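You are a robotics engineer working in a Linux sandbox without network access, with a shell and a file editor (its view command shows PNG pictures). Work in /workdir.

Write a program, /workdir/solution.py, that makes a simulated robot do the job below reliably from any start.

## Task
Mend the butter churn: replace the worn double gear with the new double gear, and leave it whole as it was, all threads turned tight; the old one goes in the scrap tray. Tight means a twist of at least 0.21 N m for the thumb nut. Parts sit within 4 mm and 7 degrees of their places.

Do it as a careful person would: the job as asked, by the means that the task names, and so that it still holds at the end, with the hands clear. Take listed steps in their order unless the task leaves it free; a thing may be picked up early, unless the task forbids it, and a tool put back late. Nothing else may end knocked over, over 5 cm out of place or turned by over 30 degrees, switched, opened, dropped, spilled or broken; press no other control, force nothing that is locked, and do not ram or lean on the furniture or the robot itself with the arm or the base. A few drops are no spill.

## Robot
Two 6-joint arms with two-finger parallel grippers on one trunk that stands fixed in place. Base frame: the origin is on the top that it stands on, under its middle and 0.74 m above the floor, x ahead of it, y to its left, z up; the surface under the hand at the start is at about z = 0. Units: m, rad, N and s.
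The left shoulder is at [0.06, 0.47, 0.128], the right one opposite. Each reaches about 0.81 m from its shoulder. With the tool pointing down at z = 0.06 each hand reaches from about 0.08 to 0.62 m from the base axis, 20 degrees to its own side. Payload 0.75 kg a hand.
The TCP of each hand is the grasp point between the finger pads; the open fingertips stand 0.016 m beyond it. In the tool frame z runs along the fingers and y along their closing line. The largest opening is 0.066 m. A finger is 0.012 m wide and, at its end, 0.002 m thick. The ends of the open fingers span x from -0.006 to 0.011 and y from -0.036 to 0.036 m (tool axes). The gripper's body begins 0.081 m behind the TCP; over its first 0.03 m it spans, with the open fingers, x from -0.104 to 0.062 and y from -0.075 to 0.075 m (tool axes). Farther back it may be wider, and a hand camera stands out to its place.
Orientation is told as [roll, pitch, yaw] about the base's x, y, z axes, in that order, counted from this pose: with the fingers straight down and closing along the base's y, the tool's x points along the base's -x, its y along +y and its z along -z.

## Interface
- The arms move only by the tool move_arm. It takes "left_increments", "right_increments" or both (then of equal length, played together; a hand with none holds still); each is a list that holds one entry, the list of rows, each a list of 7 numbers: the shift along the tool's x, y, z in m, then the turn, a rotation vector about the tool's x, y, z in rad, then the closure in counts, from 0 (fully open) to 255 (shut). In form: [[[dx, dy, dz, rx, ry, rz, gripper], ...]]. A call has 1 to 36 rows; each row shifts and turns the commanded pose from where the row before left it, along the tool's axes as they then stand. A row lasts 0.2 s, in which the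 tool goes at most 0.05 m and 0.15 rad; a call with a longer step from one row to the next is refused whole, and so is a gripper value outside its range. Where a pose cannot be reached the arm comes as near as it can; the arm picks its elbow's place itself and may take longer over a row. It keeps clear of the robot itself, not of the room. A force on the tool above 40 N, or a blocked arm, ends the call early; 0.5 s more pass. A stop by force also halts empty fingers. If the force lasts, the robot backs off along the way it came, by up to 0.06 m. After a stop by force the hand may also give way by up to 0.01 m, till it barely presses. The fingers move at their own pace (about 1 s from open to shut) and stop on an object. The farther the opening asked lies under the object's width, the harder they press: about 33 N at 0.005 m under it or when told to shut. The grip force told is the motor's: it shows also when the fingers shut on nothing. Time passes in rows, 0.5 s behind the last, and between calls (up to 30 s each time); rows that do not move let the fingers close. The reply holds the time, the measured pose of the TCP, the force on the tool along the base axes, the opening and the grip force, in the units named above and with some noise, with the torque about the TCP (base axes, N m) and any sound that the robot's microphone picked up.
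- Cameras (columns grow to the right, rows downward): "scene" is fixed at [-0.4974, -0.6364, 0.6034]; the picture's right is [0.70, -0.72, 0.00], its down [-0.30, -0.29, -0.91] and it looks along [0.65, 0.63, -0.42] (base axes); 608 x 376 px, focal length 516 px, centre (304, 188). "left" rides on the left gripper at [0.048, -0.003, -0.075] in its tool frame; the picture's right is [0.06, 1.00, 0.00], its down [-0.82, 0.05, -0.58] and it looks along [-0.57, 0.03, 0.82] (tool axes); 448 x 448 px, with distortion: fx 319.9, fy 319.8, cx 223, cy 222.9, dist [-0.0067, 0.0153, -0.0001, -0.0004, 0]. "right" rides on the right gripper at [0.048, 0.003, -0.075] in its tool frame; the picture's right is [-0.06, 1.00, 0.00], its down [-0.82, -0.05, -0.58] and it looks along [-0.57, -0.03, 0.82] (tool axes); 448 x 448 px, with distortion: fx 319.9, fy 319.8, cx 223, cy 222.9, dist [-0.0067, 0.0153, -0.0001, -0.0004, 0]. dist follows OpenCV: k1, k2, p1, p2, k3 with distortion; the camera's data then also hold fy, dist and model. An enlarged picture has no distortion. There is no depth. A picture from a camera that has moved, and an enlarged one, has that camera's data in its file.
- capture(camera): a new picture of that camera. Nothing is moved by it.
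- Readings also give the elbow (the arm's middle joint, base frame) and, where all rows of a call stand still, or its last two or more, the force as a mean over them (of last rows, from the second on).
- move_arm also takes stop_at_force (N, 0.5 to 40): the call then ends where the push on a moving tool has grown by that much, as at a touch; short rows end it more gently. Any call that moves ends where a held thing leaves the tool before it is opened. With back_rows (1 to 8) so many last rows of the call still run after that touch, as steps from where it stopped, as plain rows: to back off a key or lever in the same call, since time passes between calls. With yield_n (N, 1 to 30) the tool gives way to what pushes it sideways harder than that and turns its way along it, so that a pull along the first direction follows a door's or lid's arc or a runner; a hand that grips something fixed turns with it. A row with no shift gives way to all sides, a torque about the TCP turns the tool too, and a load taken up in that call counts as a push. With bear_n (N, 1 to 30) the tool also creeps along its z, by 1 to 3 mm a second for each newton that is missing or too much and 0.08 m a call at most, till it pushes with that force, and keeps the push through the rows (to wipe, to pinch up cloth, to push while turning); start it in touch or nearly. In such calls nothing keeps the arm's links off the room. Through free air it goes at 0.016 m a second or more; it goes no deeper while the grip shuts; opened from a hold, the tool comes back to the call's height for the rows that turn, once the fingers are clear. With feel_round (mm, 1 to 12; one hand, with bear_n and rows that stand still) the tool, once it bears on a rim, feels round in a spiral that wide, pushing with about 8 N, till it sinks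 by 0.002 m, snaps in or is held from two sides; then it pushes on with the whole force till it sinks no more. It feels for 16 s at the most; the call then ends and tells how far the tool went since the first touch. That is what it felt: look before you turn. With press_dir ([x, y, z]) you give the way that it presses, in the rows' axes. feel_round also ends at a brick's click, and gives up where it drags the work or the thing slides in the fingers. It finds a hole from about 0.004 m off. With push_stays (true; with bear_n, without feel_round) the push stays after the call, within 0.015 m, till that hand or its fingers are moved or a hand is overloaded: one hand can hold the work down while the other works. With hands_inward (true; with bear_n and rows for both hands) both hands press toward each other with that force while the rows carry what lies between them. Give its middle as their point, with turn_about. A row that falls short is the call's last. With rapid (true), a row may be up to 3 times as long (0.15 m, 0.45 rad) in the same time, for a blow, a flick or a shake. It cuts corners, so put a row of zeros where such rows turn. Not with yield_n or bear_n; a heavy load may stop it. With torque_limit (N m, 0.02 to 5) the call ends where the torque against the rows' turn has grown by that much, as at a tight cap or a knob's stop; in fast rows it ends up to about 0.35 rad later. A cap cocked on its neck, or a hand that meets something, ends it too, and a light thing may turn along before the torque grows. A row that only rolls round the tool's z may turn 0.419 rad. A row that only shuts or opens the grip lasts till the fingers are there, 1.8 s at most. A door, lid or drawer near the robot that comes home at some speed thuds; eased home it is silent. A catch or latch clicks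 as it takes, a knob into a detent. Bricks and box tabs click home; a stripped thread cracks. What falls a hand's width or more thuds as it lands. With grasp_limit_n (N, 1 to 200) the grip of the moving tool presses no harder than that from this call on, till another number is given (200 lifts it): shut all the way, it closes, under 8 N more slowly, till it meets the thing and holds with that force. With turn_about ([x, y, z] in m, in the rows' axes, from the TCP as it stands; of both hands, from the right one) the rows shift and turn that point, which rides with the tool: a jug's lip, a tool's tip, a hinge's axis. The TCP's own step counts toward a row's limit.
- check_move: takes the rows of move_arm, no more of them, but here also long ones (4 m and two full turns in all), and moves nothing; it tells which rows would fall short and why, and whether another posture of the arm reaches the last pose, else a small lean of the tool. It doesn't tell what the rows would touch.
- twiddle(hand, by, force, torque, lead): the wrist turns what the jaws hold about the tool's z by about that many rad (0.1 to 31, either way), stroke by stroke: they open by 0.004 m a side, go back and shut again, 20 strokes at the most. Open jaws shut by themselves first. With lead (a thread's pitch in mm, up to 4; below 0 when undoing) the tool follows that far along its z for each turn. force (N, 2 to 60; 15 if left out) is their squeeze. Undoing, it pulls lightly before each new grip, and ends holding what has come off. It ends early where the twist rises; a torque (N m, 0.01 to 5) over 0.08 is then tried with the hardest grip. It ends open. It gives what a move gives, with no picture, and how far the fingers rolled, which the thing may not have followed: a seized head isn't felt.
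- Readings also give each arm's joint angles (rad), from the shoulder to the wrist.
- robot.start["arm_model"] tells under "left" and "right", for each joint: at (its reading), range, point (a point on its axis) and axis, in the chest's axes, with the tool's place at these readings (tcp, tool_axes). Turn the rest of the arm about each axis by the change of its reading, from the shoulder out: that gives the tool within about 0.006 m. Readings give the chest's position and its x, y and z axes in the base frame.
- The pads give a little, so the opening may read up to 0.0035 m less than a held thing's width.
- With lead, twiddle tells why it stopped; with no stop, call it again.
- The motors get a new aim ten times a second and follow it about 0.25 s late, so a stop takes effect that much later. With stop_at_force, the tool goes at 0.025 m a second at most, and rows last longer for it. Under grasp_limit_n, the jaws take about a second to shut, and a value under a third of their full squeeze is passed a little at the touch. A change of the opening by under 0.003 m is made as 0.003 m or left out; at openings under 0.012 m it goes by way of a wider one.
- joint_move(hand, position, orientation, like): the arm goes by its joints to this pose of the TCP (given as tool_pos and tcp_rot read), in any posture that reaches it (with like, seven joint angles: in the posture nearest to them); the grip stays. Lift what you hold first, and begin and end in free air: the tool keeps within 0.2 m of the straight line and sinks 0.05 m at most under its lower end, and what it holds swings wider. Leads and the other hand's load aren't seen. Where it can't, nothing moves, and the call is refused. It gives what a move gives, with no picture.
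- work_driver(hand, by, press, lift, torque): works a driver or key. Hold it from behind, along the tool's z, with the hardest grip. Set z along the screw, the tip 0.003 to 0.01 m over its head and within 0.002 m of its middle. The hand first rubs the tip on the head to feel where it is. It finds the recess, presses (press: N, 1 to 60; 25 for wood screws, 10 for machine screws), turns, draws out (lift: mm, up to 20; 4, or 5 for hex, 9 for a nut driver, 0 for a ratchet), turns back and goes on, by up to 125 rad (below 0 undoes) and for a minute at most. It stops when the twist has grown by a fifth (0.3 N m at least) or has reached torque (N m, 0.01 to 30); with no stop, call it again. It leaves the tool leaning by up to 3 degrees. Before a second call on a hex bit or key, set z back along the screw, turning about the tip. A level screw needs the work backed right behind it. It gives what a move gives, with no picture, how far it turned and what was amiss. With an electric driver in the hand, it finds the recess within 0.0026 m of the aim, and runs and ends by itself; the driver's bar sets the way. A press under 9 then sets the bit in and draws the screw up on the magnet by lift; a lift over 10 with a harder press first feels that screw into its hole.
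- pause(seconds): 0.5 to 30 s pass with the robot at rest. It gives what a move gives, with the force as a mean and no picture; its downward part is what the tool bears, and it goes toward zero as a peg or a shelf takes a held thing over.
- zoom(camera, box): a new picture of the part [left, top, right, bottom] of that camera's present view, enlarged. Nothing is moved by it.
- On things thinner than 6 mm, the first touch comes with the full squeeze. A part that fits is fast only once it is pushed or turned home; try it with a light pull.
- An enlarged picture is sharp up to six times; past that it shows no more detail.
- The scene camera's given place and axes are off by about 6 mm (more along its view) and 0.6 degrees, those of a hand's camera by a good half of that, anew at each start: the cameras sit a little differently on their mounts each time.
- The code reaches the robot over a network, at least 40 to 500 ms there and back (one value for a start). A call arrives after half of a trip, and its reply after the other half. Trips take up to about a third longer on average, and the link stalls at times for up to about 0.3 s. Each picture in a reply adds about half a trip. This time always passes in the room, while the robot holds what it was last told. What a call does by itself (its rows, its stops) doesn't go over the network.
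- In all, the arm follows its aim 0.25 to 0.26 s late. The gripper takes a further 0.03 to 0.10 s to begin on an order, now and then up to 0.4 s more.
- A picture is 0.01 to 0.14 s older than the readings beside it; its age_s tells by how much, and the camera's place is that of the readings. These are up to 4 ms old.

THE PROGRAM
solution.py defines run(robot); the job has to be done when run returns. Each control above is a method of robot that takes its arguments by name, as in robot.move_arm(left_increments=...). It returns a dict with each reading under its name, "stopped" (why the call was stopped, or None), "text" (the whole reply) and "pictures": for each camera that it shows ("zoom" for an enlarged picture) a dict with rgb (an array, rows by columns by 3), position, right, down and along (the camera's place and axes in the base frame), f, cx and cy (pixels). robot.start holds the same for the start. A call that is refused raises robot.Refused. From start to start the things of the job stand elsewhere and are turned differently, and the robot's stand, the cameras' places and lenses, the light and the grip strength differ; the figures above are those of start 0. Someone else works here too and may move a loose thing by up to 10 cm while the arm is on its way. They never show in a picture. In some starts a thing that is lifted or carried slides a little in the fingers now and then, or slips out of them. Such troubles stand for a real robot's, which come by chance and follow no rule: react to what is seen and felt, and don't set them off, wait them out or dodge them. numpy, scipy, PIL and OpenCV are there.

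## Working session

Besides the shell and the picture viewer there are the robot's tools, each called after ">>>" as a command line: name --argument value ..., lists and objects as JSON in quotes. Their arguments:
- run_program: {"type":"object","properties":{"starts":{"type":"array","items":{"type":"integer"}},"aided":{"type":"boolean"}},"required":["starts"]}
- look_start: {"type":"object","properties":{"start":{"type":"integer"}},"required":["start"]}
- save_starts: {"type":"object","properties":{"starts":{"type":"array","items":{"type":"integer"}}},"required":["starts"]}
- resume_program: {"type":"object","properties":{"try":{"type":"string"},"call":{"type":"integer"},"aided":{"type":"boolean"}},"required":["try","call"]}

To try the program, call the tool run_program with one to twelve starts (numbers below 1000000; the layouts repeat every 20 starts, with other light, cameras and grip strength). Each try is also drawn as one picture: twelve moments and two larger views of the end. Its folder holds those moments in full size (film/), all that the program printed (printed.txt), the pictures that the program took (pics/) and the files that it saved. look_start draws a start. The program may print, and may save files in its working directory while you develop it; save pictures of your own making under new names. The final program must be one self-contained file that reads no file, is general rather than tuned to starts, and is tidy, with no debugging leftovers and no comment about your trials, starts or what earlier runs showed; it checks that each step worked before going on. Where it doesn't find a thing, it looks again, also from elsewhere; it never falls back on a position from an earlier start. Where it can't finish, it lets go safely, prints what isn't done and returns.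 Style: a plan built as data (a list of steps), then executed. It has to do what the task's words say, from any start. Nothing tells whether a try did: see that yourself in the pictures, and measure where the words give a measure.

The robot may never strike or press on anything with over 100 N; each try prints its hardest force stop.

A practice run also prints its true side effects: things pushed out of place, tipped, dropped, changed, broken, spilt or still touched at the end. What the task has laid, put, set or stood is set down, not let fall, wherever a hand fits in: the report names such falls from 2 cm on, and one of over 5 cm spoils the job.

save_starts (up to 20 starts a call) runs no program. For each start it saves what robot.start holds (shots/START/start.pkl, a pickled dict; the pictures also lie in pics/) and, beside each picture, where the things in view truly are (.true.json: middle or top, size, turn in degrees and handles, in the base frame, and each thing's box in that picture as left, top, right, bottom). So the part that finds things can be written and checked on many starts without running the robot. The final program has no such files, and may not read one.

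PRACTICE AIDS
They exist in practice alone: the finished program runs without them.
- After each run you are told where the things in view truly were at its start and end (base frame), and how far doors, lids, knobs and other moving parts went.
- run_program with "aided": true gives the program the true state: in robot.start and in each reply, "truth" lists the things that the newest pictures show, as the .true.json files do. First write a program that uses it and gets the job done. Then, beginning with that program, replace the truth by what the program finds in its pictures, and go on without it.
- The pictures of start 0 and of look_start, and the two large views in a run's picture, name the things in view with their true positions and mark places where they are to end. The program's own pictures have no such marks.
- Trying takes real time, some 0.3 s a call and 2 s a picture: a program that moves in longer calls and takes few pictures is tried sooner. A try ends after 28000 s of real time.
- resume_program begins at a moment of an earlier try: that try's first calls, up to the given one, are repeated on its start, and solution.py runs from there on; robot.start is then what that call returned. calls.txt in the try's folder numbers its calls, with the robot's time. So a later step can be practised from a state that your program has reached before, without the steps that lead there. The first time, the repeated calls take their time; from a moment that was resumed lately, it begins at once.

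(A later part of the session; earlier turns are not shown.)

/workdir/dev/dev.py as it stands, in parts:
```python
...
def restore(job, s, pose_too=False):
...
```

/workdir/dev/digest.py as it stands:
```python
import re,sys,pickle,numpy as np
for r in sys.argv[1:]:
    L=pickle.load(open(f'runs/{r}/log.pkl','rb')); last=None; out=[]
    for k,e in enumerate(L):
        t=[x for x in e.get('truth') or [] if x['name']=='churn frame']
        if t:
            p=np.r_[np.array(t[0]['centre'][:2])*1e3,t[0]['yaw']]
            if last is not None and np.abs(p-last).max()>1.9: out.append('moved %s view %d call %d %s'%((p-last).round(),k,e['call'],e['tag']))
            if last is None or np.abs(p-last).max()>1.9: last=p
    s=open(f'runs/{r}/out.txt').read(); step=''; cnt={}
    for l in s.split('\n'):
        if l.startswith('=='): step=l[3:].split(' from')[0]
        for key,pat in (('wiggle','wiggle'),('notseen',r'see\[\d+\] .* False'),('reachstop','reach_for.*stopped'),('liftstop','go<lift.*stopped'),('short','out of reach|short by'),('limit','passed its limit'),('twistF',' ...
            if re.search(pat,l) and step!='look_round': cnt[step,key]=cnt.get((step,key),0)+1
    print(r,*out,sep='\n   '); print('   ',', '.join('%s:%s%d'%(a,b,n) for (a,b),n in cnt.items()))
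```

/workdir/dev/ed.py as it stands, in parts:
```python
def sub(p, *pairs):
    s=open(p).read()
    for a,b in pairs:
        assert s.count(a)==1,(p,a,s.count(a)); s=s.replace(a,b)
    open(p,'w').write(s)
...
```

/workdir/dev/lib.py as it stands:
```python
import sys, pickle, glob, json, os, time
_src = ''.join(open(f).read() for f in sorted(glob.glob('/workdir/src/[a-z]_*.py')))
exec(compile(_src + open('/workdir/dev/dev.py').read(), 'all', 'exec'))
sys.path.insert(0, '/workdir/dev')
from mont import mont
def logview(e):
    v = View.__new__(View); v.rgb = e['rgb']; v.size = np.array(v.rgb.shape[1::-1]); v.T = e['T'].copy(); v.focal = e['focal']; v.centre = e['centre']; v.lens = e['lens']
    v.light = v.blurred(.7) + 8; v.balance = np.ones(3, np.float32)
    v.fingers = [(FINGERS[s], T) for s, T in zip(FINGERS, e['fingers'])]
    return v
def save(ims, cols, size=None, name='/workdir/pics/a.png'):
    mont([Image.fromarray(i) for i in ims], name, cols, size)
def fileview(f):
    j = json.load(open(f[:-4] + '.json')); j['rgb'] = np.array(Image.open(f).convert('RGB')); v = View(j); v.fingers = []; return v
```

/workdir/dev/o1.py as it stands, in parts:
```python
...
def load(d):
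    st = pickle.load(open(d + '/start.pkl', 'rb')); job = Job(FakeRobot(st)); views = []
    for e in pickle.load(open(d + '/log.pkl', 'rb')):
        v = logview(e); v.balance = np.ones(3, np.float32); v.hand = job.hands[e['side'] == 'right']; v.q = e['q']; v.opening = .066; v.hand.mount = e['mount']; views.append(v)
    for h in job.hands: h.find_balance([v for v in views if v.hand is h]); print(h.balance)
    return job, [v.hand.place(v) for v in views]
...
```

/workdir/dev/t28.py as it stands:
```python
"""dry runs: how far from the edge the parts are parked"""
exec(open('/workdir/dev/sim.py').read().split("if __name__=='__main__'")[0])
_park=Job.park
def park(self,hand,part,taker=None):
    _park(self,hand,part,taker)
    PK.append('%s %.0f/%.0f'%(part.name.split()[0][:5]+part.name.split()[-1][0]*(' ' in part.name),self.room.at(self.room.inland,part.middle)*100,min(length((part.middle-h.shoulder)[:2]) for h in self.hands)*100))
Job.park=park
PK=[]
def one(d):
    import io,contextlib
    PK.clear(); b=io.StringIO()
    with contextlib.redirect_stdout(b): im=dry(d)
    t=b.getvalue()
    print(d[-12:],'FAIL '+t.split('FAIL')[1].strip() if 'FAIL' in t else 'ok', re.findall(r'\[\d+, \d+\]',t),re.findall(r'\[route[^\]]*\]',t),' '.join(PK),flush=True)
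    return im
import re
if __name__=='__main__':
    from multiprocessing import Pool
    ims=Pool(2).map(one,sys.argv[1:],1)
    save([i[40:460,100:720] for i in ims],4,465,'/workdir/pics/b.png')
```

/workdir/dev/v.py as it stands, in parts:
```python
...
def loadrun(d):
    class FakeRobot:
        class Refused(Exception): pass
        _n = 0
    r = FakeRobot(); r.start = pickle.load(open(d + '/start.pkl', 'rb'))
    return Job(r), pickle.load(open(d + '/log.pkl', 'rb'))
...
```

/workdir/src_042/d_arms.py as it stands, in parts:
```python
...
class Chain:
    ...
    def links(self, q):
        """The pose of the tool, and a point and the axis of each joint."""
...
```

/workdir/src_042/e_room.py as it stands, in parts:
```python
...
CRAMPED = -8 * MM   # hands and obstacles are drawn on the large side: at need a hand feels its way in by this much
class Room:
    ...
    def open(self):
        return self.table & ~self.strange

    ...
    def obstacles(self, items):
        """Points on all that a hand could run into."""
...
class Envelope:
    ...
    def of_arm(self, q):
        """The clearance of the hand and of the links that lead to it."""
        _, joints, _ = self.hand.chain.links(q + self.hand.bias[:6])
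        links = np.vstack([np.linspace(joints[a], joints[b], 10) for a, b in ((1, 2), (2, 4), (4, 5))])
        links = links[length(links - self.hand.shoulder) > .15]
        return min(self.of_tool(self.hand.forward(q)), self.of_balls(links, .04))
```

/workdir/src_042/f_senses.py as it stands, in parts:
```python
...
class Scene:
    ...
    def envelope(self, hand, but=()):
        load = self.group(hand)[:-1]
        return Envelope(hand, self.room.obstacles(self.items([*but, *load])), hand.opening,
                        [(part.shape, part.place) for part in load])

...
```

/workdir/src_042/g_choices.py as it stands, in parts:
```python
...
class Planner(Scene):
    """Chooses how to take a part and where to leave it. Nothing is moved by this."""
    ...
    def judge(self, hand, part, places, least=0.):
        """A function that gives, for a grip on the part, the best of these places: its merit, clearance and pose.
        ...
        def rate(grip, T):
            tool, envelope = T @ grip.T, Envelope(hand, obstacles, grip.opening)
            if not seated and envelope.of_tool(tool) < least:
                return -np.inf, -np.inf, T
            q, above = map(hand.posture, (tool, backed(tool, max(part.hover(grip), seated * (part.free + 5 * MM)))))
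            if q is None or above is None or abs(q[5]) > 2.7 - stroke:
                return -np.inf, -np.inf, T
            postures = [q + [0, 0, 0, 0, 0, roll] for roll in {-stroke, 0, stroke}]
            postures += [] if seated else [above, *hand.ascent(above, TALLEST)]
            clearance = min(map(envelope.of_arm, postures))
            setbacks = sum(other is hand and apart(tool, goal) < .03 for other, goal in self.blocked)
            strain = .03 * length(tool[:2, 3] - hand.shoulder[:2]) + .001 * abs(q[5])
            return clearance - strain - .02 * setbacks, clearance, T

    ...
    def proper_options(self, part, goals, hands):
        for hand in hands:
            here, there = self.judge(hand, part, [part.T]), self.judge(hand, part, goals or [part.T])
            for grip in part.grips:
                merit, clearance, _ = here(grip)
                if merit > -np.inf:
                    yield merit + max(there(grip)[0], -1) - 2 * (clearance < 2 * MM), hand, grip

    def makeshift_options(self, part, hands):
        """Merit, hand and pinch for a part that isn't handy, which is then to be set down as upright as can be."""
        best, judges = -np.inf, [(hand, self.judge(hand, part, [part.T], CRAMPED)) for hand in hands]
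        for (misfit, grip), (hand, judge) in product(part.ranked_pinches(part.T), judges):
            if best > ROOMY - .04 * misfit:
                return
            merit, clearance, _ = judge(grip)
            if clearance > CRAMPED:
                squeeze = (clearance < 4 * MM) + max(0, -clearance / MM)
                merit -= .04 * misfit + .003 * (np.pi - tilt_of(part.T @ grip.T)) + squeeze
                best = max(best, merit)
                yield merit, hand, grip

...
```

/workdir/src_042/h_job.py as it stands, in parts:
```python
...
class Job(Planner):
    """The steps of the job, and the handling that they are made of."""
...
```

>>> run_program --starts '[145,146,147,148,149,152,153,154,158,159]' --aided true

```text
start 145: the program ran to its end; ended at 1264 s after 635 calls; force stops 0; side effects: none; picture: runs/042_start145/film.png
truly, at the start (base frame, m): churn frame middle [0.053, -0.173, 0.096], turned -82.0 degrees; churn jar middle [0.053, -0.173, 0.078], turned -82.0 degrees; churn paddle middle [0.053, -0.173, 0.094], turned -82.0 degrees; gear plate middle [0.053, -0.173, 0.148], turned -82.0 degrees; new double gear middle [0.15, 0.097, 0.011], turned 165.0 degrees; crank gear middle [0.053, -0.173, 0.183], turned -82.0 degrees; gear bridge middle [0.053, -0.173, 0.16], turned -82.0 degrees; crank collar middle [0.053, -0.173, 0.183], turned -82.0 degrees; churn crank middle [0.057, -0.172, 0.208], turned -82.0 degrees; crank cap middle [0.053, -0.173, 0.211], turned -82.0 degrees; thumb nut middle [0.042, -0.101, 0.186], turned -82.0 degrees; thumb nut middle [0.063, -0.244, 0.186], turned -82.0 degrees; worn double gear middle [0.021, -0.177, 0.153], turned -82.0 degrees; churn scrap top [0.252, 0.194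, 0.004], turned 82.0 degrees; window gable middle [0.32, 0.575, 0.073], turned 90.0 degrees; door gable middle [0.38, 0.575, 0.073], turned 90.0 degrees
truly, at the end (base frame, m): churn frame middle [0.053, -0.173, 0.096], turned -82.0 degrees; churn jar middle [0.053, -0.173, 0.078], turned -82.0 degrees; churn paddle middle [0.053, -0.172, 0.094], turned -83.0 degrees; gear plate middle [0.053, -0.173, 0.148], turned -82.0 degrees; new double gear middle [0.021, -0.177, 0.153], turned -45.0 degrees; crank gear middle [0.052, -0.173, 0.183], turned -82.0 degrees; gear bridge middle [0.053, -0.173, 0.16], turned -82.0 degrees; crank collar middle [0.053, -0.173, 0.182], turned -82.0 degrees; churn crank middle [0.057, -0.173, 0.208], turned -82.0 degrees; crank cap middle [0.052, -0.173, 0.21], turned 7.0 degrees; thumb nut middle [0.043, -0.101, 0.185], turned -176.0 degrees; thumb nut middle [0.063, -0.244, 0.185], turned -149.0 degrees; worn double gear middle [0.252, 0.195, 0.015], turned 172.0 degrees; churn scrap top [0.252, 0.194, 0.004], turned 82.0 degrees; window gable middle [0.32, 0.575, 0.073], turned 90.0 degrees; door gable middle [0.38, 0.575, 0.073], turned 90.0 degrees

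start 146: the program ran to its end; ended at 1405 s after 625 calls; force stops 0; side effects: none; picture: runs/042_start146/film.png
truly, at the start (base frame, m): churn frame middle [0.199, -0.152, 0.096], turned -80.0 degrees; churn jar middle [0.199, -0.152, 0.078], turned -80.0 degrees; churn paddle middle [0.199, -0.152, 0.094], turned -80.0 degrees; gear plate middle [0.199, -0.152, 0.148], turned -80.0 degrees; small gear middle [0.199, -0.152, 0.148], turned -80.0 degrees; crank gear middle [0.199, -0.152, 0.183], turned -80.0 degrees; gear bridge middle [0.199, -0.152, 0.16], turned -80.0 degrees; crank collar middle [0.199, -0.152, 0.183], turned -80.0 degrees; churn crank middle [0.203, -0.151, 0.208], turned -80.0 degrees; crank cap middle [0.199, -0.152, 0.211], turned -80.0 degrees; thumb nut middle [0.187, -0.081, 0.186], turned -80.0 degrees; thumb nut middle [0.211, -0.223, 0.186], turned -80.0 degrees; worn double gear middle [0.167, -0.157, 0.153], turned -80.0 degrees; churn scrap top [0.144, 0.157, 0.004], turned 41.0 degrees; window gable middle [0.32, 0.575, 0.073], turned 90.0 degrees; door gable middle [0.38, 0.575, 0.073], turned 90.0 degrees
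truly, at the end (base frame, m): churn frame middle [0.201, -0.154, 0.096], turned -82.0 degrees; churn jar middle [0.202, -0.154, 0.078], turned -82.0 degrees; churn paddle middle [0.202, -0.154, 0.094], turned -85.0 degrees; gear plate middle [0.202, -0.154, 0.148], turned -82.0 degrees; small gear middle [0.202, -0.154, 0.148], turned -88.0 degrees; new double gear middle [0.17, -0.159, 0.153], turned 170.0 degrees; crank gear middle [0.202, -0.155, 0.183], turned -82.0 degrees; gear bridge middle [0.202, -0.154, 0.16], turned 98.0 degrees; crank collar middle [0.202, -0.155, 0.182], turned -73.0 degrees; churn crank middle [0.206, -0.154, 0.208], turned -82.0 degrees; crank cap middle [0.202, -0.155, 0.21], turned -52.0 degrees; thumb nut middle [0.191, -0.083, 0.185], turned 167.0 degrees; thumb nut middle [0.211, -0.225, 0.185], turned -150.0 degrees; worn double gear middle [0.144, 0.157, 0.015], turned 131.0 degrees; churn scrap top [0.144, 0.157, 0.004], turned 41.0 degrees; window gable middle [0.32, 0.575, 0.073], turned 90.0 degrees
lay_aside bridge: the part slipped out of the right hand

start 147: the program ran to its end; ended at 1338 s after 607 calls; force stops 0; side effects: none; picture: runs/042_start147/film.png
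truly, at the start (base frame, m): churn frame middle [0.155, -0.159, 0.096], turned -128.0 degrees; churn jar middle [0.155, -0.159, 0.078], turned -128.0 degrees; churn paddle middle [0.155, -0.159, 0.094], turned -128.0 degrees; gear plate middle [0.155, -0.159, 0.148], turned -128.0 degrees; crank gear middle [0.155, -0.159, 0.183], turned -128.0 degrees; gear bridge middle [0.155, -0.159, 0.16], turned -128.0 degrees; crank collar middle [0.155, -0.159, 0.183], turned -128.0 degrees; churn crank middle [0.159, -0.161, 0.208], turned -128.0 degrees; crank cap middle [0.155, -0.159, 0.211], turned -128.0 degrees; thumb nut middle [0.199, -0.102, 0.186], turned -128.0 degrees; thumb nut middle [0.111, -0.215, 0.186], turned -128.0 degrees; worn double gear middle [0.13, -0.139, 0.153], turned -128.0 degrees; churn scrap top [0.095, 0.141, 0.004], turned -97.0 degrees; window gable middle [0.32, 0.575, 0.073], turned 90.0 degrees; door gable middle [0.38, 0.575, 0.073], turned 90.0 degrees; leaflet middle [0.403, -0.213, 0.133], turned -87.0 degrees
truly, at the end (base frame, m): churn frame middle [0.154, -0.159, 0.096], turned -128.0 degrees; churn jar middle [0.154, -0.159, 0.078], turned -127.0 degrees; churn paddle middle [0.154, -0.159, 0.094], turned -128.0 degrees; gear plate middle [0.154, -0.158, 0.148], turned -128.0 degrees; new double gear middle [0.128, -0.139, 0.153], turned -167.0 degrees; crank gear middle [0.154, -0.159, 0.183], turned -127.0 degrees; gear bridge middle [0.154, -0.159, 0.16], turned -127.0 degrees; crank collar middle [0.154, -0.159, 0.182], turned -127.0 degrees; churn crank middle [0.158, -0.162, 0.208], turned -127.0 degrees; crank cap middle [0.153, -0.159, 0.21], turned -157.0 degrees; thumb nut middle [0.198, -0.102, 0.185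], turned 114.0 degrees; thumb nut middle [0.111, -0.216, 0.185], turned 85.0 degrees; worn double gear middle [0.096, 0.14, 0.015], turned 173.0 degrees; churn scrap top [0.095, 0.141, 0.004], turned -97.0 degrees; window gable middle [0.32, 0.575, 0.073], turned 90.0 degrees; door gable middle [0.38, 0.575, 0.073], turned 90.0 degrees

start 148: the program ran to its end; ended at 1143 s after 596 calls; force stops 0; side effects: none; picture: runs/042_start148/film.png
truly, at the start (base frame, m): churn frame middle [0.182, -0.007, 0.096], turned -48.0 degrees; churn jar middle [0.182, -0.007, 0.078], turned -48.0 degrees; churn paddle middle [0.182, -0.007, 0.094], turned -48.0 degrees; gear plate middle [0.182, -0.007, 0.148], turned -48.0 degrees; new double gear middle [0.36, 0.127, 0.011], turned -111.0 degrees; crank gear middle [0.182, -0.007, 0.183], turned -48.0 degrees; gear bridge middle [0.182, -0.007, 0.16], turned -48.0 degrees; crank collar middle [0.182, -0.007, 0.183], turned -48.0 degrees; churn crank middle [0.185, -0.004, 0.208], turned -48.0 degrees; crank cap middle [0.182, -0.007, 0.211], turned -48.0 degrees; thumb nut middle [0.133, 0.046, 0.186], turned -48.0 degrees; thumb nut middle [0.23, -0.061, 0.186], turned -48.0 degrees; worn double gear middle [0.157, -0.029, 0.153], turned -48.0 degrees; churn scrap top [0.056, 0.25, 0.004], turned -73.0 degrees; leaflet middle [0.478, -0.194, 0.133], turned -82.0 degrees; scrap tray middle [0.056, 0.25, 0.011], turned -73.0 degrees
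truly, at the end (base frame, m): churn frame middle [0.181, -0.007, 0.096], turned -48.0 degrees; churn jar middle [0.181, -0.008, 0.078], turned -48.0 degrees; churn paddle middle [0.181, -0.007, 0.094], turned -48.0 degrees; gear plate middle [0.181, -0.007, 0.148], turned -48.0 degrees; new double gear middle [0.156, -0.029, 0.153], turned 168.0 degrees; crank gear middle [0.181, -0.007, 0.183], turned -48.0 degrees; gear bridge middle [0.181, -0.007, 0.16], turned -48.0 degrees; crank collar middle [0.18, -0.008, 0.182], turned -18.0 degrees; churn crank middle [0.184, -0.004, 0.208], turned -48.0 degrees; crank cap middle [0.18, -0.007, 0.21], turned -48.0 degrees; thumb nut middle [0.133, 0.046, 0.185], turned -122.0 degrees; thumb nut middle [0.229, -0.061, 0.185], turned -171.0 degrees; worn double gear middle [0.056, 0.251, 0.015], turned -72.0 degrees; churn scrap top [0.056, 0.25, 0.004], turned -73.0 degrees; window gable middle [0.32, 0.575, 0.073], turned 90.0 degrees; door gable middle [0.38, 0.575, 0.073], turned 90.0 degrees

start 149: the program ran to its end; ended at 1074 s after 587 calls; force stops 0; side effects: none; picture: runs/042_start149/film.png
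truly, at the start (base frame, m): churn frame middle [0.134, -0.216, 0.096], turned -139.0 degrees; churn jar middle [0.134, -0.216, 0.078], turned -139.0 degrees; churn paddle middle [0.134, -0.216, 0.094], turned -139.0 degrees; gear plate middle [0.134, -0.216, 0.148], turned -139.0 degrees; small gear middle [0.134, -0.216, 0.148], turned -139.0 degrees; new double gear middle [0.242, 0.062, 0.011], turned -98.0 degrees; crank gear middle [0.134, -0.216, 0.183], turned -139.0 degrees; gear bridge middle [0.134, -0.216, 0.16], turned -139.0 degrees; crank collar middle [0.134, -0.216, 0.183], turned -139.0 degrees; churn crank middle [0.137, -0.219, 0.208], turned -139.0 degrees; crank cap middle [0.134, -0.216, 0.211], turned -139.0 degrees; thumb nut middle [0.188, -0.169, 0.186], turned -139.0 degrees; thumb nut middle [0.079, -0.263, 0.186], turned -139.0 degrees; worn double gear middle [0.113, -0.191, 0.153], turned -139.0 degrees; window gable middle [0.32, 0.575, 0.073], turned 90.0 degrees; door gable middle [0.38, 0.575, 0.073], turned 90.0 degrees
truly, at the end (base frame, m): churn frame middle [0.136, -0.217, 0.096], turned -141.0 degrees; churn jar middle [0.136, -0.217, 0.078], turned -141.0 degrees; churn paddle middle [0.136, -0.217, 0.094], turned -141.0 degrees; gear plate middle [0.136, -0.218, 0.148], turned -141.0 degrees; small gear middle [0.136, -0.218, 0.148], turned -141.0 degrees; new double gear middle [0.115, -0.193, 0.153], turned 111.0 degrees; crank gear middle [0.136, -0.218, 0.183], turned -141.0 degrees; gear bridge middle [0.136, -0.218, 0.16], turned -141.0 degrees; crank collar middle [0.136, -0.218, 0.182], turned -150.0 degrees; churn crank middle [0.139, -0.222, 0.208], turned -141.0 degrees; crank cap middle [0.136, -0.218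, 0.21], turned -169.0 degrees; thumb nut middle [0.08, -0.262, 0.185], turned -48.0 degrees; worn double gear middle [0.041, 0.154, 0.015], turned 100.0 degrees; churn scrap top [0.041, 0.152, 0.004], turned 10.0 degrees; window gable middle [0.32, 0.575, 0.073], turned 90.0 degrees; door gable middle [0.38, 0.575, 0.073], turned 90.0 degrees

start 152: the program ran to its end; ended at 1153 s after 602 calls; force stops 0; side effects: none; picture: runs/042_start152/film.png
truly, at the start (base frame, m): churn frame middle [0.132, -0.213, 0.096], turned -21.0 degrees; churn jar middle [0.132, -0.213, 0.078], turned -21.0 degrees; churn paddle middle [0.132, -0.213, 0.094], turned -21.0 degrees; gear plate middle [0.132, -0.213, 0.148], turned -21.0 degrees; new double gear middle [0.114, 0.107, 0.011], turned 140.0 degrees; crank gear middle [0.132, -0.213, 0.183], turned -21.0 degrees; gear bridge middle [0.132, -0.213, 0.16], turned -21.0 degrees; churn crank middle [0.134, -0.209, 0.208], turned -21.0 degrees; crank cap middle [0.132, -0.213, 0.211], turned -21.0 degrees; thumb nut middle [0.065, -0.188, 0.186], turned -21.0 degrees; thumb nut middle [0.2, -0.238, 0.186], turned -21.0 degrees; worn double gear middle [0.121, -0.243, 0.153], turned -21.0 degrees; churn scrap top [0.256, 0.082, 0.004], turned -34.0 degrees; window gable middle [0.32, 0.575, 0.073], turned 90.0 degrees; door gable middle [0.38, 0.575, 0.073], turned 90.0 degrees; gingerbread wall middle [0.44, 0.575, 0.045], turned 90.0 degrees
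truly, at the end (base frame, m): churn frame middle [0.131, -0.215, 0.096], turned -20.0 degrees; churn jar middle [0.132, -0.215, 0.078], turned -20.0 degrees; churn paddle middle [0.132, -0.215, 0.094], turned -20.0 degrees; gear plate middle [0.132, -0.215, 0.148], turned -20.0 degrees; new double gear middle [0.121, -0.246, 0.153], turned -128.0 degrees; crank gear middle [0.132, -0.216, 0.183], turned -21.0 degrees; gear bridge middle [0.132, -0.216, 0.16], turned -20.0 degrees; crank collar middle [0.132, -0.216, 0.182], turned -20.0 degrees; churn crank middle [0.133, -0.211, 0.208], turned -21.0 degrees; thumb nut middle [0.064, -0.19, 0.185], turned -156.0 degrees; thumb nut middle [0.199, -0.24, 0.185], turned -90.0 degrees; worn double gear middle [0.255, 0.081, 0.015], turned 146.0 degrees; churn scrap top [0.256, 0.082, 0.004], turned -34.0 degrees; window gable middle [0.32, 0.575, 0.073], turned 90.0 degrees; door gable middle [0.38, 0.575, 0.073], turned 90.0 degrees; gingerbread wall middle [0.44, 0.575, 0.045], turned 90.0 degrees

start 153: the program ran to its end; ended at 1191 s after 583 calls; force stops 0; side effects: none; picture: runs/042_start153/film.png
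truly, at the start (base frame, m): churn frame middle [0.156, -0.223, 0.096], turned -70.0 degrees; churn jar middle [0.156, -0.223, 0.078], turned -70.0 degrees; churn paddle middle [0.156, -0.223, 0.094], turned -70.0 degrees; gear plate middle [0.156, -0.223, 0.148], turned -70.0 degrees; new double gear middle [0.091, -0.029, 0.011], turned -17.0 degrees; gear bridge middle [0.156, -0.223, 0.16], turned -70.0 degrees; crank collar middle [0.156, -0.223, 0.183], turned -70.0 degrees; churn crank middle [0.16, -0.222, 0.208], turned -70.0 degrees; crank cap middle [0.156, -0.223, 0.211], turned -70.0 degrees; thumb nut middle [0.131, -0.156, 0.186], turned -70.0 degrees; worn double gear middle [0.126, -0.234, 0.153], turned -70.0 degrees; churn scrap top [0.07, 0.245, 0.004], turned 61.0 degrees; leaflet middle [0.412, -0.281, 0.133], turned -86.0 degrees; window gable middle [0.32, 0.575, 0.073], turned 90.0 degrees; door gable middle [0.38, 0.575, 0.073], turned 90.0 degrees; gingerbread wall middle [0.44, 0.575, 0.045], turned 90.0 degrees
truly, at the end (base frame, m): churn frame middle [0.155, -0.223, 0.096], turned -69.0 degrees; churn jar middle [0.155, -0.223, 0.078], turned -69.0 degrees; churn paddle middle [0.155, -0.223, 0.094], turned -69.0 degrees; gear plate middle [0.155, -0.224, 0.148], turned -69.0 degrees; new double gear middle [0.124, -0.236, 0.153], turned 39.0 degrees; gear bridge middle [0.155, -0.223, 0.16], turned -69.0 degrees; crank collar middle [0.155, -0.223, 0.182], turned 26.0 degrees; churn crank middle [0.159, -0.222, 0.208], turned -69.0 degrees; crank cap middle [0.154, -0.223, 0.21], turned -38.0 degrees; thumb nut middle [0.129, -0.156, 0.185], turned 140.0 degrees; worn double gear middle [0.071, 0.244, 0.015], turned -74.0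 degrees; churn scrap top [0.07, 0.245, 0.004], turned 61.0 degrees; window gable middle [0.32, 0.575, 0.073], turned 90.0 degrees; door gable middle [0.38, 0.575, 0.073], turned 90.0 degrees; leaflet middle [0.412, -0.281, 0.133], turned -86.0 degrees; gingerbread wall middle [0.44, 0.575, 0.045], turned 90.0 degrees
fit new gear: the right hand was stopped on its way

start 154: the program ran to its end; ended at 1027 s after 557 calls; force stops 0; side effects: none; picture: runs/042_start154/film.png
truly, at the start (base frame, m): churn frame middle [0.091, -0.206, 0.096], turned -35.0 degrees; churn jar middle [0.091, -0.206, 0.078], turned -35.0 degrees; churn paddle middle [0.091, -0.206, 0.094], turned -35.0 degrees; gear plate middle [0.091, -0.206, 0.148], turned -35.0 degrees; new double gear middle [0.111, 0.035, 0.011], turned -29.0 degrees; crank gear middle [0.091, -0.206, 0.183], turned -35.0 degrees; gear bridge middle [0.091, -0.206, 0.16], turned -35.0 degrees; crank collar middle [0.091, -0.206, 0.183], turned -35.0 degrees; churn crank middle [0.094, -0.203, 0.208], turned -35.0 degrees; crank cap middle [0.091, -0.206, 0.211], turned -35.0 degrees; thumb nut middle [0.032, -0.165, 0.186], turned -35.0 degrees; thumb nut middle [0.15, -0.247, 0.186], turned -35.0 degrees; worn double gear middle [0.072, -0.233, 0.153], turned -35.0 degrees; window gable middle [0.32, 0.575, 0.073], turned 90.0 degrees; leaflet middle [0.391, -0.305, 0.133], turned -93.0 degrees; door gable middle [0.38, 0.575, 0.073], turned 90.0 degrees
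truly, at the end (base frame, m): churn frame middle [0.089, -0.208, 0.096], turned -33.0 degrees; churn jar middle [0.089, -0.208, 0.078], turned -33.0 degrees; churn paddle middle [0.09, -0.208, 0.094], turned -34.0 degrees; gear plate middle [0.09, -0.208, 0.148], turned -33.0 degrees; new double gear middle [0.072, -0.235, 0.153], turned 39.0 degrees; crank gear middle [0.09, -0.208, 0.183], turned -34.0 degrees; gear bridge middle [0.089, -0.208, 0.16], turned -33.0 degrees; crank collar middle [0.089, -0.208, 0.182], turned -33.0 degrees; churn crank middle [0.093, -0.204, 0.208], turned -34.0 degrees; crank cap middle [0.09, -0.208, 0.21], turned -33.0 degrees; thumb nut middle [0.029, -0.168, 0.185], turned 149.0 degrees; thumb nut middle [0.149, -0.247, 0.185], turned -167.0 degrees; worn double gear middle [0.294, 0.073, 0.015], turned 76.0 degrees; churn scrap top [0.293, 0.074, 0.004], turned -150.0 degrees; window gable middle [0.32, 0.575, 0.073], turned 90.0 degrees; leaflet middle [0.391, -0.305, 0.133], turned -93.0 degrees

start 158: the program ran to its end; ended at 1168 s after 594 calls; force stops 0; side effects: none; picture: runs/042_start158/film.png
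truly, at the start (base frame, m): churn frame middle [0.081, -0.226, 0.096], turned -71.0 degrees; churn jar middle [0.081, -0.226, 0.078], turned -71.0 degrees; churn paddle middle [0.081, -0.226, 0.094], turned -71.0 degrees; gear plate middle [0.081, -0.226, 0.148], turned -71.0 degrees; new double gear middle [0.041, 0.159, 0.011], turned 152.0 degrees; gear bridge middle [0.081, -0.226, 0.16], turned -71.0 degrees; crank collar middle [0.081, -0.226, 0.183], turned -71.0 degrees; churn crank middle [0.085, -0.225, 0.208], turned -71.0 degrees; crank cap middle [0.081, -0.226, 0.211], turned -71.0 degrees; thumb nut middle [0.057, -0.158, 0.186], turned -71.0 degrees; churn scrap top [0.142, 0.011, 0.004], turned -64.0 degrees; window gable middle [0.32, 0.575, 0.073], turned 90.0 degrees; door gable middle [0.38, 0.575, 0.073], turned 90.0 degrees; leaflet middle [0.393, -0.214, 0.133], turned -92.0 degrees; gingerbread wall middle [0.44, 0.575, 0.045], turned 90.0 degrees; biscuit rack middle [0.41, 0.575, 0.011], turned 90.0 degrees
truly, at the end (base frame, m): churn frame middle [0.083, -0.228, 0.096], turned -72.0 degrees; churn jar middle [0.083, -0.228, 0.078], turned -72.0 degrees; churn paddle middle [0.084, -0.228, 0.094], turned -75.0 degrees; gear plate middle [0.084, -0.228, 0.148], turned -72.0 degrees; new double gear middle [0.053, -0.238, 0.153], turned -108.0 degrees; gear bridge middle [0.084, -0.228, 0.16], turned -72.0 degrees; crank collar middle [0.084, -0.227, 0.182], turned -71.0 degrees; churn crank middle [0.088, -0.227, 0.208], turned -72.0 degrees; crank cap middle [0.083, -0.228, 0.21], turned -43.0 degrees; thumb nut middle [0.062, -0.159, 0.185], turned 105.0 degrees; worn double gear middle [0.142, 0.008, 0.015], turned -64.0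 degrees; churn scrap top [0.142, 0.011, 0.004], turned -64.0 degrees; window gable middle [0.32, 0.575, 0.073], turned 90.0 degrees; door gable middle [0.38, 0.575, 0.073], turned 90.0 degrees; leaflet middle [0.393, -0.214, 0.133], turned -92.0 degrees; biscuit rack middle [0.41, 0.575, 0.011], turned 90.0 degrees

start 159: the program ran to its end; ended at 1124 s after 595 calls; force stops 0; side effects: none; picture: runs/042_start159/film.png
truly, at the start (base frame, m): churn frame middle [0.092, -0.194, 0.096], turned -115.0 degrees; churn jar middle [0.092, -0.194, 0.078], turned -115.0 degrees; churn paddle middle [0.092, -0.194, 0.094], turned -115.0 degrees; gear plate middle [0.092, -0.194, 0.148], turned -115.0 degrees; new double gear middle [0.224, 0.085, 0.011], turned 153.0 degrees; crank gear middle [0.092, -0.194, 0.183], turned -115.0 degrees; gear bridge middle [0.092, -0.194, 0.16], turned -115.0 degrees; crank collar middle [0.092, -0.194, 0.183], turned -115.0 degrees; churn crank middle [0.097, -0.196, 0.208], turned -115.0 degrees; crank cap middle [0.092, -0.194, 0.211], turned -115.0 degrees; thumb nut middle [0.062, -0.259, 0.186], turned -115.0 degrees; worn double gear middle [0.063, -0.18, 0.153], turned -115.0 degrees; door gable middle [0.33, 0.525, 0.073], turned 90.0 degrees; window gable middle [0.27, 0.525, 0.073], turned 90.0 degrees; leaflet middle [0.424, -0.347, 0.133], turned -83.0 degrees; gingerbread wall middle [0.39, 0.525, 0.045], turned 90.0 degrees
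truly, at the end (base frame, m): churn frame middle [0.092, -0.194, 0.096], turned -115.0 degrees; churn jar middle [0.093, -0.194, 0.078], turned -115.0 degrees; churn paddle middle [0.093, -0.194, 0.094], turned -115.0 degrees; gear plate middle [0.093, -0.193, 0.148], turned -115.0 degrees; new double gear middle [0.063, -0.18, 0.153], turned -44.0 degrees; crank gear middle [0.093, -0.193, 0.183], turned -114.0 degrees; gear bridge middle [0.093, -0.194, 0.16], turned -115.0 degrees; crank collar middle [0.093, -0.194, 0.182], turned -17.0 degrees; churn crank middle [0.097, -0.195, 0.208], turned -115.0 degrees; crank cap middle [0.093, -0.194, 0.21], turned -173.0 degrees; thumb nut middle [0.123, -0.128, 0.185], turned 134.0 degrees; thumb nut middle [0.062, -0.259, 0.185], turned 164.0 degrees; worn double gear middle [0.089, 0.128, 0.015], turned -89.0 degrees; churn scrap top [0.088, 0.128, 0.004], turned -89.0 degrees; window gable middle [0.27, 0.525, 0.073], turned 90.0 degrees; door gable middle [0.33, 0.525, 0.073], turned 90.0 degrees
scrap worn gear: the right hand does not reach
```

```bash
cd /workdir && for d in runs/042_*; do echo $d $(grep -c 'TWIST 0.3 True' $d/out.txt) $(grep -c TWIST $d/out.txt); done; cat dev/show.sh; grep -n -B12 -A8 'stopped on its way' runs/042_start153/out.txt | cut -c1-260; echo; grep -n -B10 -A8 'does not reach' runs/042_start159/out.txt | cut -c1-220
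```

```text
runs/042_start145 2 2
runs/042_start146 2 2
runs/042_start147 2 2
runs/042_start148 2 2
runs/042_start149 2 2
runs/042_start152 2 2
runs/042_start153 2 2
runs/042_start154 2 2
runs/042_start158 2 2
runs/042_start159 2 2
#!/bin/sh
# show.sh run from to
sed -n "/== $2/,/== ${3:-NONE}/p" runs/$1/out.txt | sed 's/  */ /g; s/\[ /[/g; s/ \]/]/g; s/stopped in row \([0-9]*\) ([a-z]* hand): the force on the tool changed.*/STOP\1/; s/<insert<fit//; s/<insert<screw_on//; s/<screw_on//' | cut -c1-${W:-190}
336-  see[65] worn gear True 0.72/383 0.67/385 change [ 0.21  0.13  0.05 -0.36 -0.21  0.19] tilt 0.9 z 72.8
337-  see[65] scrap tray True 0.97/225 change [ 0.15  0.28  1.75  0.17 -0.3   0.15] tilt 0.5 z -2.6
338-    l #298 t634 go<touch_down<scrap p [ 70.92 244.16  49.8 ] r0.40 miss [ 1.6   0.66  0.45 -0.33 -0.37 -0.13] F [0.1 0.6 1.5] Mz 0.02 w21.3 
339-    l #299 t638 go<touch_down<scrap p [ 70.22 242.61  33.52] r0.40 miss [ 0.9  -0.89 11.18 -0.31 -0.16  0.39] F [ 0.8 -0.5  0.3] Mz -0.02 w21.3 stopped in row 12 (left hand): the force on the tool changed by as much as was asked; the commanded pose now l
340-    l #300 t639 grip<let_go<scrap p [ 70.61 242.66  33.64] r0.41 miss  F [ 0.2  0.  -0.5] Mz -0.02 w36.2 
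341-    l #301 t641 go<let_go<scrap p [ 70.01 244.53  55.5 ] r0.41 miss [-0.61  1.89 -0.55  0.3   0.04 -0.5 ] F [ 0.6 -0.5 -1.1] Mz -0.07 w36.2 
342-  see[66] scrap tray True 0.72/621 0.65/630 change [-0.12 -0.04  0.05 -0.18 -0.52  0.13] tilt 0.8 z -2.5
343-  see[66] worn gear True 0.75/408 change [-0.2  -0.   -0.22  0.27  0.54 -0.32] tilt 0.3 z 3.0
344-   done True real 96 cpu 8
345-== fit new gear from call 302
346-    l #304 t653 travel<rest<travel p [255.94 455.89 360.53] r-0.00 miss [ 2.01 -1.37 -1.69 -0.53  0.59  0.16] F [ 0.9 -0.8  0.9] Mz -0.04 w36.2 
347-    r #306 t662 travel<reach_for<take p [ 66.8  -18.54  85.62] r-0.65 miss [-20.34   8.84  32.6    1.23  -2.24   1.47] F [0.5 0.4 1.7] Mz 0.00 w36.2 right hand out of reach, approached as far as the arm can: row 1 (row 1: the arm would meet the robot's bod
348:fit new gear: the right hand was stopped on its way
349-    r #307 t671 travel<reach_for<take p [ 91.5  -30.63  47.43] r1.17 miss [-0.42 -1.73 -5.58 -0.69  0.21  0.15] F [0.  0.6 1.2] Mz -0.04 w36.2 
350-  see[67] new gear True 0.86/464 change [ 0.14  0.04  0.25 -0.26 -0.26  0.06] tilt 0.2 z 0.6
351-    r #309 t672 go<reach_for<take p [ 92.11 -30.35  42.98] r1.17 miss [ 0.26 -1.75 -2.29 -0.36 -0.13  0.12] F [ 0.5 -1.7  0.1] Mz -0.03 w36.2 
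352-    r #310 t674 go<reach_for<take p [ 90.83 -28.93  32.33] r1.18 miss [-1.08 -0.36  1.76  0.23  0.05 -0.07] F [ 0.3 -0.5  1.4] Mz 0.00 w36.2 
353-    r #311 t675 go<settle<reach_for p [ 92.35 -28.65  30.16] r1.17 miss [ 0.44 -0.08 -0.41 -0.09 -0.25  0.2 ] F [ 0.  -2.2 -0.6] Mz -0.03 w36.2 
354-    r #312 t676 grip<lift<take p [ 92.13 -28.44  30.27] r1.17 miss  F [-0.1 -0.3  0.5] Mz -0.03 w21.3 
355-    r #313 t678 go<lift<take p [ 91.82 -29.32  40.56] r1.17 miss [-0.23 -0.87 -4.71 -0.72  0.01  0.14] F [-0.7  0.3 -2.4] Mz 0.02 w21.3 
356-    r #314 t684 travel<bring<offer p [ 120.77 -234.6   205.43] r0.00 miss [ 0.81 -2.07  1.63  0.54  0.26  0.1 ] F [0.2 1.5 0.2] Mz 0.01 w21.3 

307-  see[61] worn gear True 0.79/421 change [-0.03  0.06  0.03  0.26 -0.1   0.25] place [-0.05 -0.05  0.03 -0.01  0.28  0.25]
308-    r #267 t516 go<reach_for<take p [  60.62 -181.59  187.97] r-0.20 miss [ 0.03 -0.51  1.32  0.15  0.13  0.23] F [-0.6  0.3 -0.1] Mz 0.02 w36.1 
309-    r #268 t517 go<reach_for<take p [  60.03 -181.28  173.29] r-0.19 miss [-0.56 -0.22  1.34  0.3   0.01  0.37] F [0.  0.8 1.6] Mz 0.02 w36.1 
310-    r #269 t518 go<settle<reach_for p [  61.11 -180.88  171.23] r-0.18 miss [ 0.52  0.18 -0.72 -0.06 -0.13 -0.32] F [ 0.7 -0.3  0.3] Mz -0.03 w36.1 
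311-    r #270 t519 grip<lift<take p [  61.41 -180.98  171.03] r-0.19 miss  F [0.4 1.7 5.9] Mz 0.01 w21.3 
312-    r #271 t522 go<lift<take p [  60.83 -178.66  197.51] r-0.18 miss [-0.53  2.34 -0.52 -0.02  0.07 -0.01] F [ 0.9  0.3 -1.5] Mz -0.01 w21.3 
313-    r #272 t528 travel<bring<offer p [ 87.35 107.23 102.32] r-2.25 miss [ 5.42  0.52  0.05 -0.16  0.38  0.4 ] F [-0.4 -3.4 -0.6] Mz 0.00 w21.3 
314-  see[62] worn gear True 0.82/418 change [-0.02  0.07  0.02  0.14  0.3  -0.69] tilt 0.9 z 73.3
315-  see[62] scrap tray True 0.94/275 change [ 1.27  0.42  2.3  -0.9  -0.23 -0.14] tilt 0.4 z 1.5
316-    r #274 t531 go<touch_down<scrap p [ 85.43 124.2   46.77] r-2.24 miss [ 1.73  0.08 -1.28  0.21  0.01 -0.58] F [ 0.8  2.5 -1.1] Mz -0.03 w21.3 the right upper arm leant on something, up to 32 N | hardest press of b
317:scrap worn gear: the right hand does not reach
318-    r #276 t545 travel<bring<park p [ 220.98 -245.48   69.75] r2.06 miss [-0.29 -2.64  0.7   0.85  0.73 -0.27] F [-0.6  0.   1.4] Mz -0.05 w21.3 hardest press of base, trunk or arm so far: 32 N
319-  see[63] worn gear True 0.86/443 change [ 0.03  0.04  0.16  0.01 -0.19  0.04] tilt 1.0 z 40.9
320-    r #278 t547 go<touch_down<park p [ 220.94 -241.51   44.65] r2.10 miss [-0.39  1.36  0.76  0.08 -0.34 -0.05] F [ 0.6 -0.1  0.7] Mz -0.01 w21.3 hardest press of base, trunk or arm so far: 32 N
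321-    r #279 t549 go<touch_down<park p [ 220.08 -241.86   29.23] r2.08 miss [-1.25  1.02 12.33  0.23  0.12  0.14] F [0.3 0.4 1.5] Mz -0.02 w21.3 hardest press of base, trunk or arm so far: 32 N | stopped in row 10 (rig
322-    r #280 t550 grip<let_go<park p [ 219.81 -242.27   29.34] r2.08 miss  F [-0.2  0.4 -0.8] Mz -0.02 w36.4 hardest press of base, trunk or arm so far: 32 N
323-    r #281 t552 go<let_go<park p [ 219.19 -244.38   53.25] r2.09 miss [-0.75 -1.96  0.06 -0.84  0.54 -0.14] F [ 0.7  0.7 -1.5] Mz -0.03 w36.4 hardest press of base, trunk or arm so far: 32 N
324-  see[64] worn gear True 0.82/443 change [-0.35 -0.42 -0.01 -0.32  0.01 -0.09] tilt 0.2 z 0.3
325-    r #283 t555 travel<reach_for<take p [ 219.64 -241.45   52.74] r2.10 miss [-0.12  0.57 -0.3   0.23 -0.1   0.28] F [1.  0.1 2.1] Mz 0.01 w36.4 hardest press of base, trunk or arm so far: 32 N
```

```bash
cd /workdir && python3 dev/digest.py runs/042_* 2>&1 | cut -c1-220 | head -90
```

```text
Traceback (most recent call last):
  File "/workdir/dev/digest.py", line 3, in <module>
    L=pickle.load(open(f'runs/{r}/log.pkl','rb')); last=None; out=[]
                  ~~~~^^^^^^^^^^^^^^^^^^^^^^^^^^
FileNotFoundError: [Errno 2] No such file or directory: 'runs/runs/042_start145/log.pkl'
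```

```bash
cd /workdir && grep -l 'leant on' runs/*/out.txt; grep -h 'leant on' runs/0[34]*/out.txt | cut -c1-250; cat > dev/t30.py <<'E'
exec(open('/workdir/dev/v.py').read().split("if __name__")[0])
d='runs/042_start159'
job,L=loadrun(d); M=pickle.load(open(d+'/moves.pkl','rb'))
sts=sorted(glob.glob(d+'/state_*')); restore(job,pickle.load(open(sts[8],'rb')),True); print(sts[8])
restore(job,L[62]['state'],True)
hand=job.hands[1]
for m in M:
    if m['step'].startswith('scrap') and m['side']=='right' and 525<m['t']<535:
        env=job.envelope(hand,[job.tray]); q=m['q']
        _,j,_=hand.chain.links(q+hand.bias[:6])
        print(m['who'],q,env.of_arm(q)*1e3,'joints',j[[1,2,4]]*1e3)
        for a,b in ((1,2),(2,4)):
            P=np.linspace(j[a],j[b],30); dd,ii=env.obstacles.query(P); k=dd.argmin(); print('   ',a,b,k,dd[k]*1e3,P[k]*1e3,env.obstacles.data[ii[k]]*1e3)
print(hand.chain.points, hand.chain.span)
E
python3 dev/t30.py; python3 dev/digest.py $(cd runs; ls -d 042_*) | cut -c1-200
```

```text
runs/020_start50/out.txt
runs/042_start159/out.txt
    r #274 t531 go<touch_down<scrap p [ 85.43 124.2   46.77] r-2.24 miss [ 1.73  0.08 -1.28  0.21  0.01 -0.58] F [ 0.8  2.5 -1.1] Mz -0.03 w21.3 the right upper arm leant on something, up to 32 N | hardest press of base, trunk or arm so far: 32 N | s
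runs/042_start159/state_0264.pkl
travel<bring<offer [ 1.5   0.96  0.45  0.06  1.71 -2.25] -12.263788328991762 joints [[  59.8  -470.    127.9 ]
 [  73.92 -190.9   252.19]
 [  88.92  104.51  302.05]]
    1 2 7 8.22736413463873 [  63.21 -402.63  157.9 ] [  63.59 -400.37  150.  ]
    2 4 5 82.68463023414154 [  76.51 -139.97  260.79] [ 117.67 -129.36  189.86]
go<touch_down<scrap [ 1.51  1.12  0.32  0.04  1.68 -2.24] -31.506607672800538 joints [[  59.8  -470.    127.9 ]
 [  72.02 -174.52  205.89]
 [  84.35  122.43  246.51]]
    1 2 7 3.7837680363346147 [  62.75 -398.68  146.73] [  63.59 -400.37  150.  ]
    2 4 0 47.64057848882835 [  72.02 -174.52  205.89] [  61.57 -187.03  161.13]
[[ 0.06 -0.47  0.08]
 [ 0.06 -0.47  0.13]
 [ 0.02 -0.48  0.43]
 [ 0.2  -0.45  0.5 ]
 [ 0.29 -0.43  0.54]
 [ 0.29 -0.43  0.43]] 0.6058102837099797
042_start145
    fit crank:notseen2
042_start146
   moved [ 2. -2. -2.] view 91 call 443 screw_on second nut
    fit new gear:wiggle1, fit bridge:wiggle1, screw_on second nut:wiggle1, fit crank:notseen2
042_start147
    screw_on first nut:wiggle1, fit crank:notseen1, fit crank:wiggle1
042_start148
    fit new gear:wiggle1, fit crank:notseen2
042_start149
   moved [ 2. -1. -2.] view 40 call 146 unscrew first nut
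    fit bridge:wiggle1
042_start152
   moved [ 0. -2.  0.] view 100 call 485 screw_on first nut
    fit new gear:notseen4, fit bridge:wiggle1, screw_on second nut:wiggle1, fit crank:notseen2
042_start153
    fit new gear:short1, fit crank:notseen2
042_start154
   moved [-2. -2.  2.] view 97 call 490 screw_on first nut
    fit new gear:wiggle1, fit crank:notseen2
042_start158
   moved [ 2. -1. -1.] view 50 call 206 unscrew second nut
    fit new gear:wiggle1, fit bridge:wiggle1, fit collar:wiggle1, fit crank:notseen2
042_start159
    fit collar:notseen4, fit crank:notseen1
```

View /workdir/runs/042_start159/film.png

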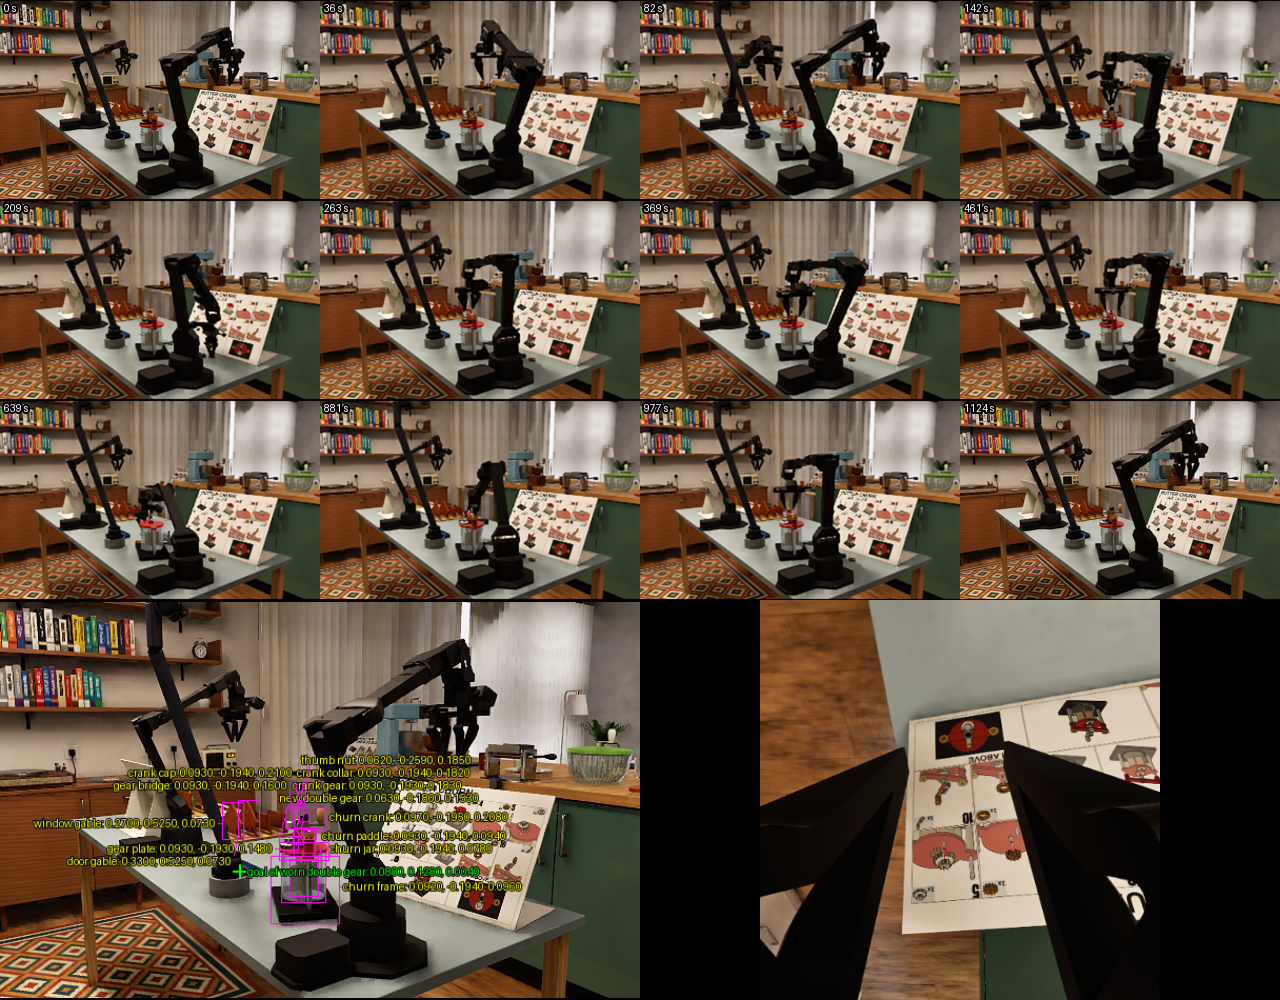

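```bash
cd /workdir && python3 - <<'E'
exec(open('dev/ed.py').read())
sub('src/g_choices.py',
("""            clearance = min(map(envelope.of_arm, postures))
""","""            clearance = min(map(envelope.of_arm, postures))
            if clearance < CRAMPED:
                return -np.inf, -np.inf, T
"""),
("            if clearance > CRAMPED:\n                squeeze","            if merit > -np.inf:\n                squeeze"))
sub('dev/t28.py',("PK=[]\n","""PK=[]
_cg=Planner.choose_goal
def cg(self,hand,part,grip,goals):
    g=_cg(self,hand,part,grip,goals)
    c=self.judge(hand,part,goals)(grip)[1]
    if g is not None and c<.008: PK.append('<goal %s %.0f>'%(part.name,c*1e3))
    return g
Planner.choose_goal=cg
_rf=Job.reach_for
def rf(self,part,*a,**k):
    hand=_rf(self,part,*a,**k); c=self.judge(hand,part,[part.T])(part.grip)[1]
    if c<.008: PK.append('<here %s %.0f>'%(part.name,c*1e3))
    return hand
Job.reach_for=rf
"""))
E
R="runs/039_start120 runs/040_start121 runs/040_start122 runs/040_start123 runs/039_start124 runs/042_start145 runs/042_start146 runs/042_start147 runs/042_start148 runs/042_start149 runs/040_start130 runs/040_start131 runs/042_start152 runs/042_start153 runs/042_start154 runs/037_start115 runs/037_start116 runs/040_start137 runs/042_start158 runs/042_start159 runs/039_start125 runs/024_start65"
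time OMP_NUM_THREADS=1 python3 dev/t28.py $R | sed -E 's/[a-z]+ [0-9]+\/[0-9]+ ?//g'
```

```text
040_start121 ok ['[262, 77]'] [] 
039_start120 ok ['[261, 77]'] [] 
040_start122 ok ['[274, 80]'] [] 
040_start123 ok ['[262, 77]'] [] 
039_start124 ok ['[262, 77]'] [] 
042_start145 ok ['[310, 89]'] ['[route 6<17 at [239.  -4. 245.]'] 
042_start146 ok ['[272, 80]'] [] 
042_start147 ok ['[272, 80]'] [] 
042_start148 ok ['[257, 74]'] [] 
042_start149 ok ['[268, 77]'] [] 
040_start130 ok ['[261, 77]'] [] 
040_start131 ok ['[256, 74]'] [] 
042_start152 ok ['[250, 74]'] [] 
042_start153 ok ['[261, 77]'] [] 
042_start154 ok ['[262, 77]'] [] 
037_start115 ok ['[262, 77]'] [] 
037_start116 ok ['[272, 80]'] [] 
040_start137 ok ['[262, 77]'] [] 
042_start158 ok ['[262, 77]'] [] 
042_start159 ok ['[262, 77]'] [] 
039_start125 ok ['[310, 89]'] [] <here first nut 8> 
/024_start65 ok ['[352, 101]'] [] 
real	7m36.693s
user	13m0.609s
sys	0m1.197s
```

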